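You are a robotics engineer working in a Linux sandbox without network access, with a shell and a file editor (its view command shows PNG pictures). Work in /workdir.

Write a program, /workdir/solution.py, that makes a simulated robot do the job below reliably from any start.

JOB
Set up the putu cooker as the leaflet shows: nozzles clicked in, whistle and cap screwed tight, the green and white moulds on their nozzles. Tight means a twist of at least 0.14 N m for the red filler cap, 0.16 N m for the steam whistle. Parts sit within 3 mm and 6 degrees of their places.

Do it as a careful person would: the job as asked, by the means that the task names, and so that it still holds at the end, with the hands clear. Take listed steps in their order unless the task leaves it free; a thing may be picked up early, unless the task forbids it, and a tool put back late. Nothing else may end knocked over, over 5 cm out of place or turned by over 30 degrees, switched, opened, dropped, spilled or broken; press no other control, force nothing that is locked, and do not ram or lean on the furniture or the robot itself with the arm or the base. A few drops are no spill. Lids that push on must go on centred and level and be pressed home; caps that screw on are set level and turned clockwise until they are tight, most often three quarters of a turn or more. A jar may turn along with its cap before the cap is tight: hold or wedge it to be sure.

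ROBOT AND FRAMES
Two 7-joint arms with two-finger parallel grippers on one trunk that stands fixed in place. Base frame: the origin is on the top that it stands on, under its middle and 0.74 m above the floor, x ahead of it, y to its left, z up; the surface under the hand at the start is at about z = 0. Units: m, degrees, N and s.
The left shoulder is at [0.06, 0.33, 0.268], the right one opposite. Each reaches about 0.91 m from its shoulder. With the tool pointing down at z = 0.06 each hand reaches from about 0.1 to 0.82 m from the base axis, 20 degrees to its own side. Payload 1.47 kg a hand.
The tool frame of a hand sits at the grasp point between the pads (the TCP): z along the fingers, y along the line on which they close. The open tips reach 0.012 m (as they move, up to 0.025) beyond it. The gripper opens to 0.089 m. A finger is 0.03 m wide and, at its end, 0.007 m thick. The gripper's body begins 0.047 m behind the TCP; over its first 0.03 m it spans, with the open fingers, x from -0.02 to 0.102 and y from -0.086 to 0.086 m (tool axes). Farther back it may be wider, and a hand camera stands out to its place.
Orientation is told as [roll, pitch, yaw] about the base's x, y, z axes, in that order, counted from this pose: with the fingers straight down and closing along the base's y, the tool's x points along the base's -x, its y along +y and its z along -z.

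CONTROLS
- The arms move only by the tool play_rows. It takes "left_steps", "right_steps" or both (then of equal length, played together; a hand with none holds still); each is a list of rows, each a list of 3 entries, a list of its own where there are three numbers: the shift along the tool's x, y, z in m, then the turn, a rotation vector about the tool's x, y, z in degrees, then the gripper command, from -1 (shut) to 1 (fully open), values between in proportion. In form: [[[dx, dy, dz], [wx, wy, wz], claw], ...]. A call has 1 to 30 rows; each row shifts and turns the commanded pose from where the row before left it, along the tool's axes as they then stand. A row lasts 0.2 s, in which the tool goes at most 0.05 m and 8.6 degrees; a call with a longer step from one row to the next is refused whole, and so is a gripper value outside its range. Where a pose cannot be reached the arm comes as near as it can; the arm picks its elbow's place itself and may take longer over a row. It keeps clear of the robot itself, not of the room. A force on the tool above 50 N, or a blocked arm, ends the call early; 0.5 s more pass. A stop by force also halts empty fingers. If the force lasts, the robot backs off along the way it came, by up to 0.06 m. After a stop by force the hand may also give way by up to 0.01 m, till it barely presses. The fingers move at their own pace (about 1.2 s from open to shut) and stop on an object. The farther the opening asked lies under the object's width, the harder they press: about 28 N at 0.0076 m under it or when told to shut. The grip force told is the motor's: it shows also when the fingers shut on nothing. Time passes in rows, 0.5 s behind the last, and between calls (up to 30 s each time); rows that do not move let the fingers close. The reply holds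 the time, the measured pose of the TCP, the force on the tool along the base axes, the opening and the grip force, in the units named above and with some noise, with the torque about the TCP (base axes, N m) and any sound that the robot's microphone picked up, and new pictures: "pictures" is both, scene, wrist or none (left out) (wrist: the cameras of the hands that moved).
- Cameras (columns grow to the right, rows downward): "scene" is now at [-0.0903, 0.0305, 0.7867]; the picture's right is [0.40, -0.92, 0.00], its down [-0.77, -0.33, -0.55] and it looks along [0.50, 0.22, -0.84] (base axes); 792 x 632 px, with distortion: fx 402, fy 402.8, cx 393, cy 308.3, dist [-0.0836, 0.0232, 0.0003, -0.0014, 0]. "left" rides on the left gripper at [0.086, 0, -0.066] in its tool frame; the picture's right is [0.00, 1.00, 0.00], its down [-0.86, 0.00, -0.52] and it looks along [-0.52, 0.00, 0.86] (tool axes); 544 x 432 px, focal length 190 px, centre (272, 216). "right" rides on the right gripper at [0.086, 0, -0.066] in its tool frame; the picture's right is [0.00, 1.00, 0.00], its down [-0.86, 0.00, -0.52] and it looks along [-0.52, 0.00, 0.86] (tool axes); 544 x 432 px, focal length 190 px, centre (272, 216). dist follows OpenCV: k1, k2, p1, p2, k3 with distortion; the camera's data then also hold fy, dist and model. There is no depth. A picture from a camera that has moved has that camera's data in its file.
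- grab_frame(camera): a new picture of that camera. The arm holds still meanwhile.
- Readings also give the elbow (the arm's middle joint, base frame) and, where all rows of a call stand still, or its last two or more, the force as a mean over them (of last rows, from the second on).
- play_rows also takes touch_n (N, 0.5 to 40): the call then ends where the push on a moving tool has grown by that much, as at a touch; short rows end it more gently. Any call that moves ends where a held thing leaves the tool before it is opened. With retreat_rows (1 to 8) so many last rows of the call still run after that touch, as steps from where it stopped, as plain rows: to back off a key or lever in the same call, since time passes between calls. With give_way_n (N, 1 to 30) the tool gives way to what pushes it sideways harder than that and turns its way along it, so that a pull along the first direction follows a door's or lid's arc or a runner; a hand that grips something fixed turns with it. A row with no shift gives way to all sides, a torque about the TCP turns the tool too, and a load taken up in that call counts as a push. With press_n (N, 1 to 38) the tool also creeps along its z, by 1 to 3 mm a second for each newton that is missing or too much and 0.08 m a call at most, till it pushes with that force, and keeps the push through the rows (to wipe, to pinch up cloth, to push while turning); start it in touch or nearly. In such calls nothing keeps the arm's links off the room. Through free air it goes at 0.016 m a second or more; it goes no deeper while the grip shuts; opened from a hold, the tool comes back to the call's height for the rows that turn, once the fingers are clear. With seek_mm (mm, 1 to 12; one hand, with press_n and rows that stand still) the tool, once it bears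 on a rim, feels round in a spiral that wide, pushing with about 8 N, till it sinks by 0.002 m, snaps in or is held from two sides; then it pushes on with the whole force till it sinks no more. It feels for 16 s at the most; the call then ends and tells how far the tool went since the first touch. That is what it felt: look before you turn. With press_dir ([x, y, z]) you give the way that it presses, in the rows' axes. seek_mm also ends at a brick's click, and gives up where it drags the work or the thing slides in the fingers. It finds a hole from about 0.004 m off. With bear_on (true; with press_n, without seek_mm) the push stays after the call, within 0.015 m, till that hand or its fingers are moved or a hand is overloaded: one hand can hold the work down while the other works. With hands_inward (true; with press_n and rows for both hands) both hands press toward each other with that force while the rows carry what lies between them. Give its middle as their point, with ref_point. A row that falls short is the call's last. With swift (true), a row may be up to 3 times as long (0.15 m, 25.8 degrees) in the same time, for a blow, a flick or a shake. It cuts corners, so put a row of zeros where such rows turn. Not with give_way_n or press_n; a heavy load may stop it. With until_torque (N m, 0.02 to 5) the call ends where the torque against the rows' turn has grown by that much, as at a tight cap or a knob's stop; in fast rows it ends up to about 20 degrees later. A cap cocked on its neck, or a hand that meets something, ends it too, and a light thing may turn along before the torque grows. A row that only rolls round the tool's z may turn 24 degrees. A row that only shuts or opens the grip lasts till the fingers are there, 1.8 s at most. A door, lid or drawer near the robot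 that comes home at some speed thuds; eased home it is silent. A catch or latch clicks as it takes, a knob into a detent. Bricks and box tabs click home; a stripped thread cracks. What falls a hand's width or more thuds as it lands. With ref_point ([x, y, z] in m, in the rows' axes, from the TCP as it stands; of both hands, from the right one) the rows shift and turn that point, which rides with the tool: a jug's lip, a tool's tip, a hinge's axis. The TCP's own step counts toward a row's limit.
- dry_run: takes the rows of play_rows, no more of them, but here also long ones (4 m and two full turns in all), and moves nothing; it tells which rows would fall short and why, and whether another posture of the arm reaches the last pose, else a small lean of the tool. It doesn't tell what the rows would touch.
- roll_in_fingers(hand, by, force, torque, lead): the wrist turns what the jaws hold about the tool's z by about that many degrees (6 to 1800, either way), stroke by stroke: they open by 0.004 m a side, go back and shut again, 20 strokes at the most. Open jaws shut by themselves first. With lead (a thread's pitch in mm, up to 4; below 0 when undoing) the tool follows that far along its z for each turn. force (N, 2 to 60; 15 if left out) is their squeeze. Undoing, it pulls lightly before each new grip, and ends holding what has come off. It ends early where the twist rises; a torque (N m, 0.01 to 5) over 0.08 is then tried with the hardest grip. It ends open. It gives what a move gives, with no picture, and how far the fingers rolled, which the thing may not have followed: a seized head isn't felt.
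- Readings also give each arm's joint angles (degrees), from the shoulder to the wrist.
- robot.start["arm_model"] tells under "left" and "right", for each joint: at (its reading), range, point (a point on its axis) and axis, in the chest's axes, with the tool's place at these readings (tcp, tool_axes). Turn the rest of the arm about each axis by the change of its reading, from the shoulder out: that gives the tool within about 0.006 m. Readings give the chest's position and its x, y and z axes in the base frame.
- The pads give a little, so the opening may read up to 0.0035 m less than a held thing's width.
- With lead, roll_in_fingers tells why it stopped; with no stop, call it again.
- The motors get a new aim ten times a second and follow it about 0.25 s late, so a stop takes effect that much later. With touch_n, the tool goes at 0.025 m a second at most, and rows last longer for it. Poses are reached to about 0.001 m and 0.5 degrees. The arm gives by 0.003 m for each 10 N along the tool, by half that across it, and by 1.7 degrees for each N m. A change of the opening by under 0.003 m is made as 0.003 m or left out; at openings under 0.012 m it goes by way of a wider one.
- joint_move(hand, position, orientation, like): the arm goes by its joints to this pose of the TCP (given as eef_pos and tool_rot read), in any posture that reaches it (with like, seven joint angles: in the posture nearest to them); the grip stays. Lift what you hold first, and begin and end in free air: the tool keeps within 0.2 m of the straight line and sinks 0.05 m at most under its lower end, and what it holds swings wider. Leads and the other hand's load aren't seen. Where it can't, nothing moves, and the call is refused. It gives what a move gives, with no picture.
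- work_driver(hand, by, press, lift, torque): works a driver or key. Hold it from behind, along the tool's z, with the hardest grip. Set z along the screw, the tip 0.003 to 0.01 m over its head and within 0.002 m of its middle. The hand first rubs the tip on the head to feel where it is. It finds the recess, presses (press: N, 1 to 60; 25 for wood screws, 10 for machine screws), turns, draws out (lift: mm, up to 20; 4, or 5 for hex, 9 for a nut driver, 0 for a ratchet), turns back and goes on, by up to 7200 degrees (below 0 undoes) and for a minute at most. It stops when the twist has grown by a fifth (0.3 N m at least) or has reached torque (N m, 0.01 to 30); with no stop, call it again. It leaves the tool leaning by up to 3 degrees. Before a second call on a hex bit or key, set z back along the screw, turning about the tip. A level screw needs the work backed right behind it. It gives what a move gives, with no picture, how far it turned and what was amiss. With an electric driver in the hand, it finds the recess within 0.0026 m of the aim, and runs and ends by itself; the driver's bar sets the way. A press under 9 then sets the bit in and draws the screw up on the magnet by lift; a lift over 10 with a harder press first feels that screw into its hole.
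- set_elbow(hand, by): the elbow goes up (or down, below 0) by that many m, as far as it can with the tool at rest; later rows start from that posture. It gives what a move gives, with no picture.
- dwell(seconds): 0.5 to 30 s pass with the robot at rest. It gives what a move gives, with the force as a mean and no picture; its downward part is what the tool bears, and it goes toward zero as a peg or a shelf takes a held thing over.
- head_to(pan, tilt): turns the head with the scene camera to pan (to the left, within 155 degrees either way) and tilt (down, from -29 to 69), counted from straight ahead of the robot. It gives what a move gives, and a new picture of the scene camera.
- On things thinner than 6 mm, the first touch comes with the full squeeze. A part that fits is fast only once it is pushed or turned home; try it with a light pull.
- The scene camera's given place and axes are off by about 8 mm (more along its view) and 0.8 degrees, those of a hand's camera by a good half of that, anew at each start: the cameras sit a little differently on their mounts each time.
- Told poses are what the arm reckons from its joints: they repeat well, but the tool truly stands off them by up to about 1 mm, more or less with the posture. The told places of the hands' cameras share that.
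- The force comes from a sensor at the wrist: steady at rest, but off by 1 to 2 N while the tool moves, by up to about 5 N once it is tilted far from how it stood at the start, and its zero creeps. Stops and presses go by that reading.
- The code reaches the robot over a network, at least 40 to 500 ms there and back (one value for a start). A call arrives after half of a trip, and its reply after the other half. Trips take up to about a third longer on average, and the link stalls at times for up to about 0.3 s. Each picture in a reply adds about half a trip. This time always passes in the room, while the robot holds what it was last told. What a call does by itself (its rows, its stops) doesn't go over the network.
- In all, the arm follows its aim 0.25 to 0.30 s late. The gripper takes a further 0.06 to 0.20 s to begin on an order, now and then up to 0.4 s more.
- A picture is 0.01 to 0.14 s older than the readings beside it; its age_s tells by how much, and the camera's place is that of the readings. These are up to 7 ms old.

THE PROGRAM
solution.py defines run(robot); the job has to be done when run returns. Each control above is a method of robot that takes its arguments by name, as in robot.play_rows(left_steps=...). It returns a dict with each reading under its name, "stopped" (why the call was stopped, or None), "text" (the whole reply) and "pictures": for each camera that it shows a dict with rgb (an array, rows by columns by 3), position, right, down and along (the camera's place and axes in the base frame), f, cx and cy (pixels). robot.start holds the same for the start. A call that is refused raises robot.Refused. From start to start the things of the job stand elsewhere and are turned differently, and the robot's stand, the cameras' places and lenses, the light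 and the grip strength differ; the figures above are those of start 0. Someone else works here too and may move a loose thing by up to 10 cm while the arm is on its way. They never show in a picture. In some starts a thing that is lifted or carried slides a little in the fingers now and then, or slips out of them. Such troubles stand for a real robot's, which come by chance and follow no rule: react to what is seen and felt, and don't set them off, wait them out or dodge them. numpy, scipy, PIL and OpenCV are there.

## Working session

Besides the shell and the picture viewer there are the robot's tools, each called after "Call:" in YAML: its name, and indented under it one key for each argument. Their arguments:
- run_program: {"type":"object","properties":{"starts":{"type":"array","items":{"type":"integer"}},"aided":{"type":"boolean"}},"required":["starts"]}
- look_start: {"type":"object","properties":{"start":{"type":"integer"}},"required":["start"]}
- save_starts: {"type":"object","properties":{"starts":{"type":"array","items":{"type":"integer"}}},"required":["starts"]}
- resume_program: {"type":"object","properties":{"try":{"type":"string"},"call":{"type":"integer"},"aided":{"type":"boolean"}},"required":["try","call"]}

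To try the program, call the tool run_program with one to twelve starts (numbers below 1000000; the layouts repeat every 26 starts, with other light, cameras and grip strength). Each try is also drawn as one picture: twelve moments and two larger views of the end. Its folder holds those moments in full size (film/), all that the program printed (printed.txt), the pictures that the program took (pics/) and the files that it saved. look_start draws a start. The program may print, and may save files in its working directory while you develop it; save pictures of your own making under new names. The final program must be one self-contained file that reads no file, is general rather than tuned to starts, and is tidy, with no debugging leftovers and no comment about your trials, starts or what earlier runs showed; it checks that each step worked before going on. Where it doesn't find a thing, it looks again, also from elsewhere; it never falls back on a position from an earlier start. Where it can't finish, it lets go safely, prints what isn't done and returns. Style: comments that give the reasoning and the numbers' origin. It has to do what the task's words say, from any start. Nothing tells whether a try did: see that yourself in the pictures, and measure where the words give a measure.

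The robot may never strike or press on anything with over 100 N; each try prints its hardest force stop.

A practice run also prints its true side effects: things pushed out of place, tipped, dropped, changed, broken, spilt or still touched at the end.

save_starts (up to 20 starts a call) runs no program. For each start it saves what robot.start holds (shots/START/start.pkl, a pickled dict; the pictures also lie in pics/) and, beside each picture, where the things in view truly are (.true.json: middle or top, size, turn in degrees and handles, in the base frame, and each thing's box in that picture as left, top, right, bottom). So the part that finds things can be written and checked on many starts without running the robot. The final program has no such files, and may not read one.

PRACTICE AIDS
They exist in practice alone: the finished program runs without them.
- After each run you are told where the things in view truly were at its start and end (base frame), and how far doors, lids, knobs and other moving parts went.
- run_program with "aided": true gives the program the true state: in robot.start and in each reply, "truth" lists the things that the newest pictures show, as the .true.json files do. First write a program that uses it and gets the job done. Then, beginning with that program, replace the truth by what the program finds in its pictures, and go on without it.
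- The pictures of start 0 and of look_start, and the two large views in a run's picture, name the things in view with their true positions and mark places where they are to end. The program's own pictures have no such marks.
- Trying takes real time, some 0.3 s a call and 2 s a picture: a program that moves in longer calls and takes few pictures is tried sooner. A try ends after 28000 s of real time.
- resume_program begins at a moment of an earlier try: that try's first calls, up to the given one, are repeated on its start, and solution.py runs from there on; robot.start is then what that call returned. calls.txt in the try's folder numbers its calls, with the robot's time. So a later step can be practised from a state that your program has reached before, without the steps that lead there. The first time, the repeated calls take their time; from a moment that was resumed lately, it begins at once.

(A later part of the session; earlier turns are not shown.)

View /workdir/m.png

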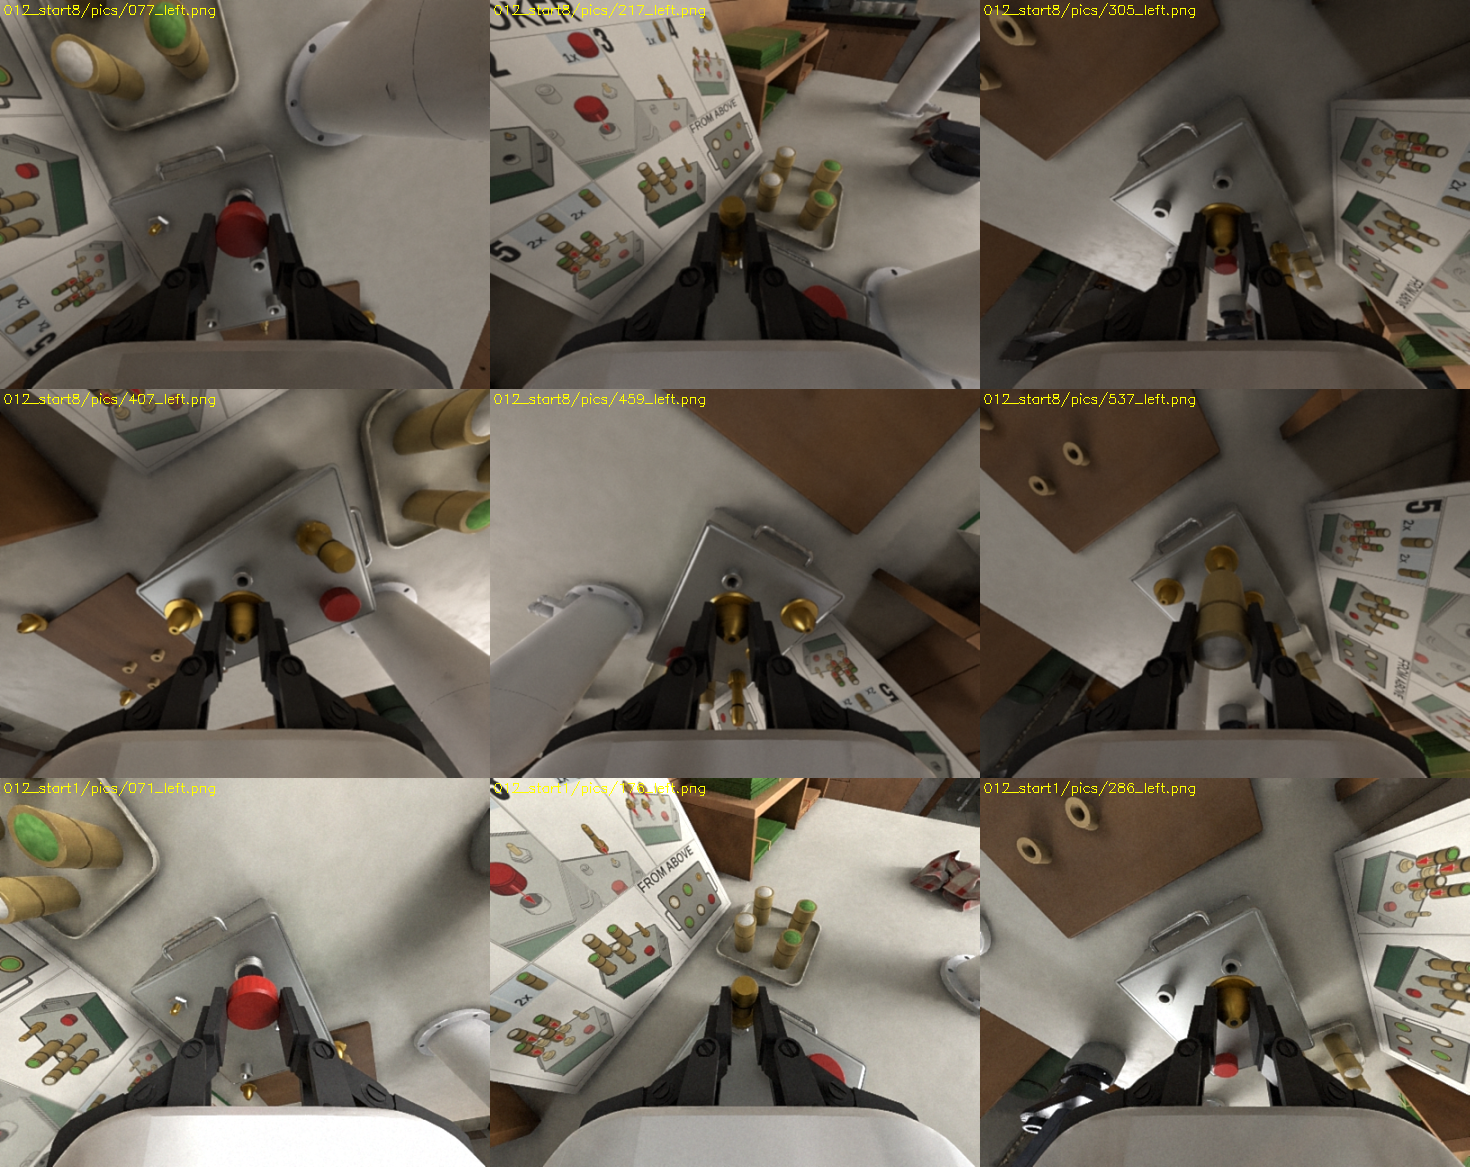

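```bash
cd /workdir && wc -l src/*.py && cat src/a_head.py
```

```text
  224 src/a_head.py
  341 src/b_vision.py
  155 src/c_boiler.py
  164 src/e_arm.py
  239 src/f_room.py
  159 src/g_survey.py
  221 src/h_plan.py
  381 src/i_job.py
 1884 total
"""Set up the putu cooker as its leaflet shows.

The leaflet's order is: filler cap, steam whistle, four nozzles, four moulds.
Every part is a turned body, so one method serves for all of them: match its
outline in several pictures of a hand camera, search for a grasp that the arm
can reach without touching anything, and carry it to its station on the boiler.
A part that lies so that it cannot be fitted from above is first put down in a
better pose and taken anew.

Lengths are in m, angles in degrees and forces in N. The sizes of the parts were
measured in pictures of the calibrated hand cameras and by touch.
"""
import math
from dataclasses import dataclass, replace
from functools import lru_cache
from itertools import product

import cv2
import numpy as np
from scipy.ndimage import map_coordinates
from scipy.optimize import least_squares
from scipy.spatial import cKDTree
from scipy.spatial.transform import Rotation

# ---------------------------------------------------------------- the things

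# Outlines as (radius, height over the foot), from the foot up.
PROFILES = {
    "cap": np.array([(.0183, 0), (.0183, .0163)]),
    "whistle": np.array([(.0130, 0), (.0130, .0134), (.0076, .0135), (.0076, .0570), (.0054, .0598)]),
    "nozzle": np.array([(.0040, 0), (.0042, .0130), (.0198, .0135), (.0198, .0153), (.0114, .0157),
                        (.0112, .0281), (.0052, .0376)]),
    "mould": np.array([(.0177, 0), (.0179, .0706)]),
    "stud": np.array([(.0038, 0), (.0038, .011), (.0030, .012)]),
    "socket": np.array([(.0095, 0), (.0095, .0128)]),
    "neck": np.array([(.0145, 0), (.0145, .0117)]),
    "peg": np.array([(.011, 0), (.011, .014)]),      # the wooden holders on the board
}
# Radius of the opening in the top, or of the dough.
TOP_DISC = {"nozzle": .0022, "mould": .0134, "socket": .0056, "neck": .0113}
COLOURS = {"cap": "red", "whistle": "yellow", "nozzle": "yellow", "mould": "yellow", "stud": "yellow"}

# The boiler's frame has x towards the end with the stud and the neck, and y
# towards the stud's row, as in the leaflet's view from above.
NECK, STUD = (.072, -.042), (.072, .0452)
SOCKETS = [(-.072, .040), (0., .040), (-.072, -.040), (0., -.040)]
SOCKET_DOUGH = ["white", "green", "green", "white"]
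BOILER_HALF = (.131, .085)      # with the handles
LID_HALF = (.108, .085)
LID_Z, STUD_FOOT_Z = .087, .0914
# Height of each part's foot once it is home.
SEAT_Z = {"cap": .089, "whistle": .091, "nozzle": .087, "mould": .103}

BOARD_HALF, BOARD_Z = (.125, .145), .010
PEGS = list(product((-.040, .040), (-.085, -.015)))     # in the board's frame
TRAY_HALF, TRAY_Z = .085, .005
FURNITURE_Z = .27       # the shelves with their boxes, and the leaflet

UP = np.array([0., 0., 1.])
TOOL_DOWN = np.diag([-1., 1., -1.])     # the tool's axes at orientation [0, 0, 0]
HAND_CAMERA = np.array([.086, 0, -.066])


class Setback(Exception):
    """A step did not work out; the hand is safe, and the step may be tried again."""


# ---------------------------------------------------------------- geometry

def unit(v):
    return v / (np.linalg.norm(v, axis=-1, keepdims=True) + 1e-12)


def turn(axis, degrees):
    return Rotation.from_rotvec(np.multiply(axis, math.radians(degrees))).as_matrix()


def angle_between(a, b):
    return math.degrees(math.acos(np.clip(np.dot(a, b), -1, 1)))


def direction(tilt, azimuth):
    """The unit vector that leans by tilt from the vertical towards azimuth."""
    t, a = math.radians(tilt), math.radians(azimuth)
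    return np.array([math.sin(t) * math.cos(a), math.sin(t) * math.sin(a), math.cos(t)])


def frame_about(axis):
    """Axes (as columns) whose z is the given one."""
    x = unit(np.cross([0., 1., 0.] if abs(axis[1]) < .9 else [1., 0., 0.], axis))
    return np.column_stack([x, np.cross(axis, x), axis])


def circle(radius, height, count):
    t = np.linspace(0, 2 * np.pi, count, endpoint=False)
    return np.column_stack([radius * np.cos(t), radius * np.sin(t), np.full(count, height)])


def lattice(*axes):
    return np.stack(np.meshgrid(*axes, indexing="ij"), -1).reshape(-1, len(axes))


@dataclass(frozen=True, eq=False)
class Pose:
    """A frame: its origin, and its axes as columns."""
    p: np.ndarray
    R: np.ndarray

    def __matmul__(self, other):
        return Pose(self.apply(other.p), self.R @ other.R)

    def apply(self, points):
        return np.asarray(points) @ self.R.T + self.p

    def inverse(self):
        return Pose(-self.p @ self.R, self.R.T)

    def shifted(self, by):
        return Pose(self.p + by, self.R)

    @property
    def yaw(self):
        return math.degrees(math.atan2(self.R[1, 0], self.R[0, 0]))

    def rpy(self):
        return Rotation.from_matrix(self.R @ TOOL_DOWN).as_euler("xyz", degrees=True)


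def flat_pose(x, y, yaw):
    return Pose(np.array([x, y, 0.]), turn(UP, yaw))


@dataclass(frozen=True, eq=False)
class Part:
    """A turned part: the middle of its foot, and its axis from foot to top."""
    kind: str
    foot: np.ndarray
    axis: np.ndarray
    dough: str = ""

    @property
    def profile(self):
        return PROFILES[self.kind]

    @property
    def height(self):
        return self.profile[-1, 1]

    @property
    def centre(self):
        return self.foot + self.axis * self.height / 2

    @property
    def top(self):
        return self.foot + self.axis * self.height

    @property
    def tilt(self):
        return angle_between(self.axis, UP)

    @property
    def pose(self):
        return Pose(self.foot, frame_about(self.axis))

    @property
    def name(self):
        return f"{self.dough} {self.kind}".strip()

    def centred(self, centre, axis):
        return replace(self, foot=centre - axis * self.height / 2, axis=axis)

    def at_height(self, z):
        return replace(self, foot=np.append(self.foot[:2], z))

    def moved(self, pose):
        return replace(self, foot=pose.apply(self.foot), axis=pose.R @ self.axis)

    def rings(self, count=24):
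        """Points round each corner of the profile: (corner, point, xyz)."""
        return self.pose.apply([circle(r, h, count) for r, h in self.profile])

    def cloud(self, spacing=.006):
        """Points on the surface."""
        cuts = np.vstack([np.linspace(a, b, int(np.linalg.norm(b - a) / spacing) + 1, endpoint=False)
                          for a, b in zip(self.profile, self.profile[1:])] + [self.profile[-1]])
        return self.pose.apply(np.vstack([circle(r, h, max(6, int(6.6 * r / spacing))) for r, h in cuts]))

    def same(self, other):
        """Whether the other is this part, measured another time."""
        return other is not None and other.kind == self.kind and np.linalg.norm(other.centre - self.centre) < .012


def upright(kind, xy, z, dough=""):
    return Part(kind, np.array([xy[0], xy[1], z]), UP, dough)


# In the boiler's frame: what stands on the bare lid, and the parts at home in the leaflet's order.
FITTINGS = ([upright("neck", NECK, LID_Z), upright("stud", STUD, STUD_FOOT_Z)]
            + [upright("socket", xy, LID_Z) for xy in SOCKETS])
STATIONS = ([upright("cap", NECK, SEAT_Z["cap"]), upright("whistle", STUD, SEAT_Z["whistle"])]
            + [upright("nozzle", xy, SEAT_Z["nozzle"]) for xy in SOCKETS]
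            + [upright("mould", xy, SEAT_Z["mould"], dough) for xy, dough in zip(SOCKETS, SOCKET_DOUGH)])


# ---------------------------------------------------------------- the gripper's shape

def tip_depth(width):
    """How far the fingertips reach beyond the TCP at this opening.

    The fingers ride on links 0.055 long; this gives the stated 0.012 when open
    and 0.025 at the most.
    """
    return math.sqrt(.055 ** 2 - (width / 2 - .009) ** 2) - .030


def finger_blocks(width):
    """Both fingers as convex blocks of eight corners each, in the tool frame."""
    tip, pad = tip_depth(width), width / 2
    # Cuts across a finger from its tip back: (z, inner y, outer y, half width).
    cuts = [(tip, pad, pad + .007, .015), (tip - .020, pad, pad + .010, .015),
            (tip - .038, pad, pad + .020, .016), (tip - .062, pad + .010, pad + .042, .018)]
    return [np.array([(sx * half, side * y, z) for z, inner, outer, half in pair
                      for y in (inner, outer) for sx in (-1, 1)])
            for side in (-1, 1) for pair in zip(cuts, cuts[1:])]
```

```bash
cd /workdir && cat src/i_job.py
```

```text
# ---------------------------------------------------------------- the job

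# The height of a part's foot where it would stand on the rim of its station, and where it
# rests once it is over or in it, not yet turned or pressed.
RIM_Z = {"cap": .0987, "whistle": .1034, "nozzle": .0998, "mould": .1246}
REST_Z = {"cap": .093, "whistle": .095, "nozzle": .097, "mould": .103}
LEAD_MM = {"cap": 3., "whistle": 1.4}       # how far each sinks in a turn
TORQUE = .25        # N m: half as much again as the 0.16 that the job asks for
# Where to try a part that meets the rim: twice by sight, then in rings. The whistle has the least play, 0.7 mm.
PECKS = np.vstack([np.zeros((2, 3)), circle(.0011, 0, 6), circle(.0022, 0, 12)])


class Job:
    """The state of the work, and its steps."""

    def __init__(self, robot):
        self.arms = [Arm(robot, hand) for hand in ("left", "right")]
        self.room = Room([arm.chain.shoulder for arm in self.arms])
        self.arm = self.grip = None     # the arm at work, and how it holds its part
        self.fast = []                  # the stations whose part has been tightened or has clicked
        # The head looks at the middle of the work. Till the shelves are seen, keep to 0.15 beyond that.
        head = robot.start["pictures"]["scene"]
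        eye, along = np.array(head["position"]), np.array(head["along"])
        self.middle = self.last_seen = eye - along * eye[2] / along[2]
        self.room.back = self.middle[0] + .15

    def look(self, point, distance, count, slant=22):
        return look(self.room, self.arm, point, distance, count, slant)

    def use(self, points):
        """Work with the arm that reaches all of these points best; the other one gets out of its way."""
        def stretch(arm):
            return np.linalg.norm((points - arm.chain.shoulder)[:, :2], axis=1).max() - .05 * (arm is self.arm)

        arm = min(self.arms, key=stretch)
        if arm is not self.arm:
            park(self.room, self.arms[arm is self.arms[0]])
            self.arm = arm
        if self.room.boiler and not arm.calibrated and not self.calibrate():
            self.find_boiler()

    # ------------------------------------------------------------ finding things

    def calibrate(self):
        """Calibrate the hand camera on the boiler. False if that isn't where it was thought to be."""
        views = self.look(self.room.boiler.p + .1 * UP, .16, 5)
        found = calibrate(views, self.room.boiler, self.room.fitted) if len(views) >= 3 else None
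        if found:
            (self.arm.mount, self.room.boiler), self.arm.calibrated = found, True
        return bool(found)

    def overview(self, offsets):
        """Views from 0.45 away of places along the top; each takes in about 0.4 to all sides."""
        return [view for dy in offsets for view in self.look(self.middle + [0, dy, 0], .45, 2)]

    def find_boiler(self, views=()):
        """Find the boiler wherever it is."""
        before = self.room.boiler
        for offsets in ((), (0,), (.3, -.3)):
            views = [*views, *self.overview(offsets)]
            for self.room.boiler in boiler_guesses(views, self.room.fitted)[:2]:
                if self.calibrate():
                    return
            self.room.boiler = before
        raise Setback("the boiler isn't to be seen")

    def survey(self):
        """Find the boiler, the shelves, the board and, roughly, the parts."""
        room = self.room
        self.use(self.middle[None])
        views = self.overview((.22, -.22))
        room.board = find_board(views, self.middle, .45, range(0, 180, 3))
        if room.board:
            room.back = find_back(views, room.board) or room.back
        self.find_boiler(views)
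        for view in views:
            view.mount(self.arm.mount)
        notice(room, views, self.middle, np.array([.3, .6]))
        if room.board:
            views = self.look(room.board.p, .28, 4)
            room.board = find_board(views, room.board.p, .02, room.board.yaw + np.arange(-4, 4.1, .5)) or room.board
            notice(room, views, room.board.p, .22)

    def track(self, views):
        """Bring the boiler's pose up to date: it is light, and slides at a push of 5 to 10 N."""
        in_hand = [self.arm.held.moved(view.tool) for view in views[:1] if self.arm.held]
        poses = list(filter(None, (track_boiler(view, self.room.boiler, self.room.fitted, in_hand) for view in views)))
        if poses:
            turns = [(pose.yaw - poses[0].yaw + 180) % 360 - 180 for pose in poses]
            self.room.boiler = flat_pose(*np.mean([pose.p[:2] for pose in poses], 0), poses[0].yaw + np.mean(turns))
        return bool(poses)

    def search(self, wanted):
        """Look over the top, first where a part was last seen, till the test wanted() holds."""
        room = self.room
        places = lattice([room.back - .14, room.back - .40], room.boiler.p[1] + np.linspace(-.6, .6, 5), [0])
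        places = sorted(places, key=lambda place: np.linalg.norm(place - self.last_seen))
        for place in [self.last_seen * [1, 1, 0]] + places:
            self.use(place[None])
            notice(room, self.look(place + room.ground(place) * UP, .28, 4), place, .2)
            if wanted():
                return
        raise Setback("it isn't to be seen anywhere on the top")

    def find(self, station):
        """A loose part for the station, just seen from close by; and those views."""
        room = self.room

        def candidates():
            return [part for part in room.loose if part.kind == station.kind and part.dough in (station.dough, "")]

        for _ in range(4):
            if not candidates():
                self.search(candidates)
            part = min(candidates(), key=lambda part: (part.dough != station.dough, part.tilt > 60,
                                                       np.linalg.norm(part.foot - room.boiler.p)))
            self.use(np.array([other.foot for other in candidates()] + [station.moved(room.boiler).foot]))
            self.last_seen = part.centre
            views = self.look(part.centre, .2 if part.kind == "mould" else .16, 3, 30)
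            if len(views) < 2:
                room.forget(part)
            seen = [other for other in notice(room, views, part.centre, .13) if other.name == station.name]
            nearest = min(seen, key=lambda other: np.linalg.norm(other.centre - part.centre), default=None)
            if nearest and np.linalg.norm(nearest.centre - part.centre) < .03:
                return nearest, views
        raise Setback("it doesn't stay in sight")

    # ------------------------------------------------------------ taking and putting down

    def pick_up(self, station):
        room = self.room
        part, views = self.find(station)
        grip, stance = plan_pick(room, self.arm, part, station)
        self.come_over(grip, stance)
        # The last look comes as late as can be: someone may have moved the part meanwhile.
        view = self.arm.view()
        fit, score, _ = refit(room, part, views + [view])
        still_there = agreement(fit, view, room.hidden(view, fit.centre, fit.kind, fit))
        if score < .4 or (still_there is not None and still_there < .4):
            raise Setback("it is no longer where it was")
        self.close_on(fit, grip, aligned(stance.pose, grip.held, fit))
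        room.forget(part)
        self.carry(self.arm.aim.shifted(.05 * UP), .01)

    def come_over(self, grip, stance):
        """Bring the open fingers to where they can go straight in for a grasp."""
        self.arm.grip(grip.width + SPARE)
        travel(self.room, self.arm, stance.posture(self.arm.chain, -RUN_UP * stance.pose.R[:, 2]))

    def go_in(self, pose):
        """Go to a pose round a part, feeling for anything in the way."""
        arm = self.arm
        start = pose.shifted(-RUN_UP * pose.R[:, 2])
        # The force reads 1 to 2 N off in motion; a stop from that doesn't come twice.
        if not (arm.line(start) and (arm.line(pose, .005, touch_n=3) or arm.line(pose, .002, touch_n=4))):
            arm.line(start)
            raise Setback("the fingers met something")

    def close_on(self, part, grip, pose):
        arm = self.arm
        self.go_in(pose)
        arm.grip(0)
        if abs(arm.width - grip.width) > .003:
            self.let_go(grip.width, -RUN_UP * pose.R[:, 2])
            raise Setback("the fingers didn't close on it as they should")
        arm.held, self.grip = grip.held, grip

    def let_go(self, width, way=.06 * UP):
        self.arm.grip(width + SPARE)
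        self.arm.held = None
        self.arm.shift(way, .015)

    def holding(self):
        """Whether the part is still between the fingers. If it is lost, it is sought from here on."""
        arm = self.arm
        if arm.held and abs(arm.width - self.grip.width) > .004:
            self.last_seen, arm.held = arm.held.moved(arm.pose).centre, None
        return bool(arm.held)

    def carry(self, target, step, **options):
        """Go straight with the part in hand. False if the move was stopped."""
        arrived = self.arm.line(target, step, **options)
        if not self.holding():
            raise Setback("it slipped out of the fingers")
        return arrived

    def deliver(self, station, by_sight=True):
        """Take the part in hand to its station, or put it down where it can be taken better."""
        room, arm = self.room, self.arm
        grip = replace(self.grip, held=arm.held)
        cost, fitting, relay = plan_places(room, arm, [grip], arm.held.moved(arm.pose), station)
        if not np.isfinite(cost[0]):
            raise Setback("there is no place to put it")
        if cost[0] < fitting.least[0]:
            return self.put_down(relay.stance(0))
        height = RIM_Z[station.kind] + .03 - station.foot[2]
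        travel(room, arm, fitting.stance(0).posture(arm.chain, height * UP))
        if self.sight() or not by_sight:
            return self.set_on(station)
        if not self.track(self.look(room.boiler.p + .1 * UP, .2, 2)):
            self.find_boiler()
        return self.deliver(station, by_sight=False)

    def put_down(self, stance):
        arm = self.arm
        travel(self.room, arm, stance.posture(arm.chain, .04 * UP))
        self.carry(stance.pose.shifted(-.008 * UP), .003, touch_n=3)
        part = arm.held.moved(arm.pose)
        self.let_go(self.grip.width)
        self.room.loose.append(part)

    # ------------------------------------------------------------ fitting

    def sight(self, foot_z=None):
        """Measure the part in the hand and the boiler in one picture, so that the camera's errors cancel.

        The pads keep the part in their plane; within it, it may have slid and turned. One view tells
        little about its height, so that is taken from a touch if there was one. False if the
        boiler's marks don't show.
        """
        arm = self.arm
        view, part = arm.view(), arm.held.moved(arm.pose)
        jaws = unit(arm.pose.R[:, 1] * [1, 1, 0])
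        hidden = self.room.hidden(view, part.centre, part.kind)
        slack = (.003, .001, .002 if foot_z is None else 0, 0, 6, 0)
        fit = fit_part(part if foot_z is None else part.at_height(foot_z), [view], [hidden], (6, 4, 2, 2),
                       np.column_stack([np.cross(jaws, UP), jaws, UP]), slack)
        arm.held = fit.moved(arm.pose.inverse())
        return self.track([view])

    def foot_z(self):
        return self.arm.held.moved(self.arm.pose).foot[2]

    def set_on(self, station):
        """Lower the part onto its station; where it meets the rim, lift it and try beside."""
        room, arm, kind = self.room, self.arm, station.kind
        rim = RIM_Z[kind]
        for count, offset in enumerate(PECKS):
            part = station.moved(room.boiler)
            home = aligned(arm.aim, arm.held, part).shifted(offset)
            if room.clearance(home.p[None], home.R[None], arm.width, without=part)[0] < 0:
                self.carry(arm.aim.shifted(.03 * UP), .01)
                raise Setback("as it now sits in the fingers, the hand has no room")
            self.carry(home.shifted((max(self.foot_z(), rim + .003) - part.foot[2]) * UP), .003)
            arm.heard = ""
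            for force, step in ((3, .004), (5, .001)):
                if self.foot_z() > REST_Z[kind] + .001:
                    self.carry(home.shifted(-.003 * UP), step, touch_n=force)
            if self.press(station) if kind == "nozzle" else self.foot_z() < (rim + REST_Z[kind]) / 2:
                room.fitted.append(station.at_height(SEAT_Z[kind] if station in self.fast else REST_Z[kind]))
                return self.let_go(self.grip.width)
            if count == 0:
                self.sight(rim if abs(self.foot_z() - rim) < .003 else None)
            self.carry(arm.aim.shifted(.003 * UP), .003)
        self.carry(arm.aim.shifted(.03 * UP), .01)
        self.grip = replace(self.grip, fits=False)
        raise Setback("it doesn't go onto its station")

    def press(self, station):
        """Press a nozzle harder and harder till it clicks. False if it only stands on the rim.

        In its socket it sinks by 5 mm under 20 N; on the rim it can only slide by 2 mm in the fingers.
        """
        arm, first = self.arm, self.foot_z()
        for force in (20, 30, 39):
            if "snap" not in arm.heard:
                self.carry(arm.aim.shifted(-.025 * UP), .001, touch_n=force)
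            if "snap" in arm.heard:
                self.fast.append(station)
                break
            if first - self.foot_z() < .0025 and self.foot_z() > REST_Z["nozzle"] - .002:
                return False
        return True

    def inspect(self, station):
        """Measure the part on a station. If it is not there, or stands askew, it counts as loose again."""
        room = self.room
        believed = next(part for part in room.fitted if part.same(station))
        self.use(station.moved(room.boiler).foot[None])
        views = self.look(believed.moved(room.boiler).centre, .17, 2, 30)
        if not self.track(views):
            self.find_boiler()
            raise Setback("the boiler has moved")
        part = believed.moved(room.boiler)
        hidden = [room.hidden(view, part.centre, part.kind, part) for view in views]
        fit = fit_part(part, views, hidden, slack=(.005,) * 3 + (8,) * 3)
        room.fitted.remove(believed)
        if support(fit, views, hidden)[0] < .4 or fit.tilt > 6 or np.linalg.norm((fit.foot - part.foot)[:2]) > .003:
            self.last_seen = part.centre
            self.fast = [other for other in self.fast if other is not station]
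            room.loose.append(part)
            raise Setback("it doesn't stand on its station")
        height = fit_part(part, views, hidden, slack=(.001, .001, .02, 0, 0, 0)).foot[2]
        room.fitted.append(station.at_height(height))
        return height

    def axial_grip(self, kind):
        """The firmest grip with the tool on the part's axis."""
        return min((grip for grip in grips_for(kind) if grip.fits and abs(grip.pitch) < 1 and abs(grip.held.foot[0]) < 1e-4
                    and abs(grip.width - HOLDS[kind][0][2]) < 1e-4), key=lambda grip: grip.cost)

    def screw_down(self, station, height):
        """Turn the cap or the whistle clockwise till it is tight, in strokes for which the hand has room."""
        room, arm, kind = self.room, self.arm, station.kind
        grip = self.axial_grip(kind)
        stance = plan_strokes(room, arm, grip, station.at_height(height).moved(room.boiler))
        self.come_over(grip, stance)
        self.track([arm.view()])
        start = aligned(stance.pose, grip.held, station.at_height(height).moved(room.boiler))
        self.go_in(start)
        # The whistle, with the finer thread, takes 3.5 turns.
        for _ in range(5 * 360 // STROKE):
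            tight = arm.roll(by=STROKE, force=30, torque=TORQUE, lead=LEAD_MM[kind])
            if arm.stopped:
                break
            height = max(height - LEAD_MM[kind] / 1000 * STROKE / 360, SEAT_Z[kind])
            arm.line(aligned(start, grip.held, station.at_height(height).moved(room.boiler)))
        why = arm.stopped
        self.let_go(grip.width, RUN_UP * UP)
        if not tight:
            raise Setback(f"it didn't get tight ({why})")
        self.fast.append(station)
        room.fitted = [station if part.same(station) else part for part in room.fitted]

    def press_again(self, station, height):
        """Take a nozzle that hasn't clicked squarely from above, and press it."""
        room, arm, grip = self.room, self.arm, self.axial_grip("nozzle")
        part = station.at_height(height).moved(room.boiler)
        options = Options(room, arm, [grip], [part], True)
        if not np.isfinite(options.least[0]):
            raise Setback("there is no way to press it")
        self.come_over(grip, options.stance(0))
        self.close_on(part, grip, options.stance(0).pose)
        arm.heard = ""
        self.press(station)
        self.let_go(grip.width)

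    def advance(self, station):
        """Take the next step for a station. True once its part is seen to be home."""
        if self.holding():
            self.deliver(station)
        elif not any(part.same(station) for part in self.room.fitted):
            self.pick_up(station)
        else:
            height = self.inspect(station)
            if height < station.foot[2] + .002 and (station in self.fast or station.kind == "mould"):
                self.room.fitted[-1] = station
                return True
            self.fast = [other for other in self.fast if other is not station]
            if station.kind in LEAD_MM:
                self.screw_down(station, height)
            elif station.kind == "nozzle":
                self.press_again(station, height)
            else:
                self.room.loose.append(self.room.fitted.pop().moved(self.room.boiler))
        return False

    def install(self, station):
        """Work at a station till its part is home. False if that doesn't come about in 24 steps."""
        self.room.doubt = 0
        for _ in range(24):
            try:
                if self.advance(station):
                    return True
            except Setback as setback:
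                print(f"{station.name}: {setback}; trying again")
                self.room.doubt = min(self.room.doubt + .3, 1.5)
                self.arm.settle()
        return False


def run(robot):
    job = Job(robot)
    job.survey()
    for station in STATIONS:
        if not job.install(station):
            print("not done:", station.name)
            break
    park(job.room, job.arm)
```

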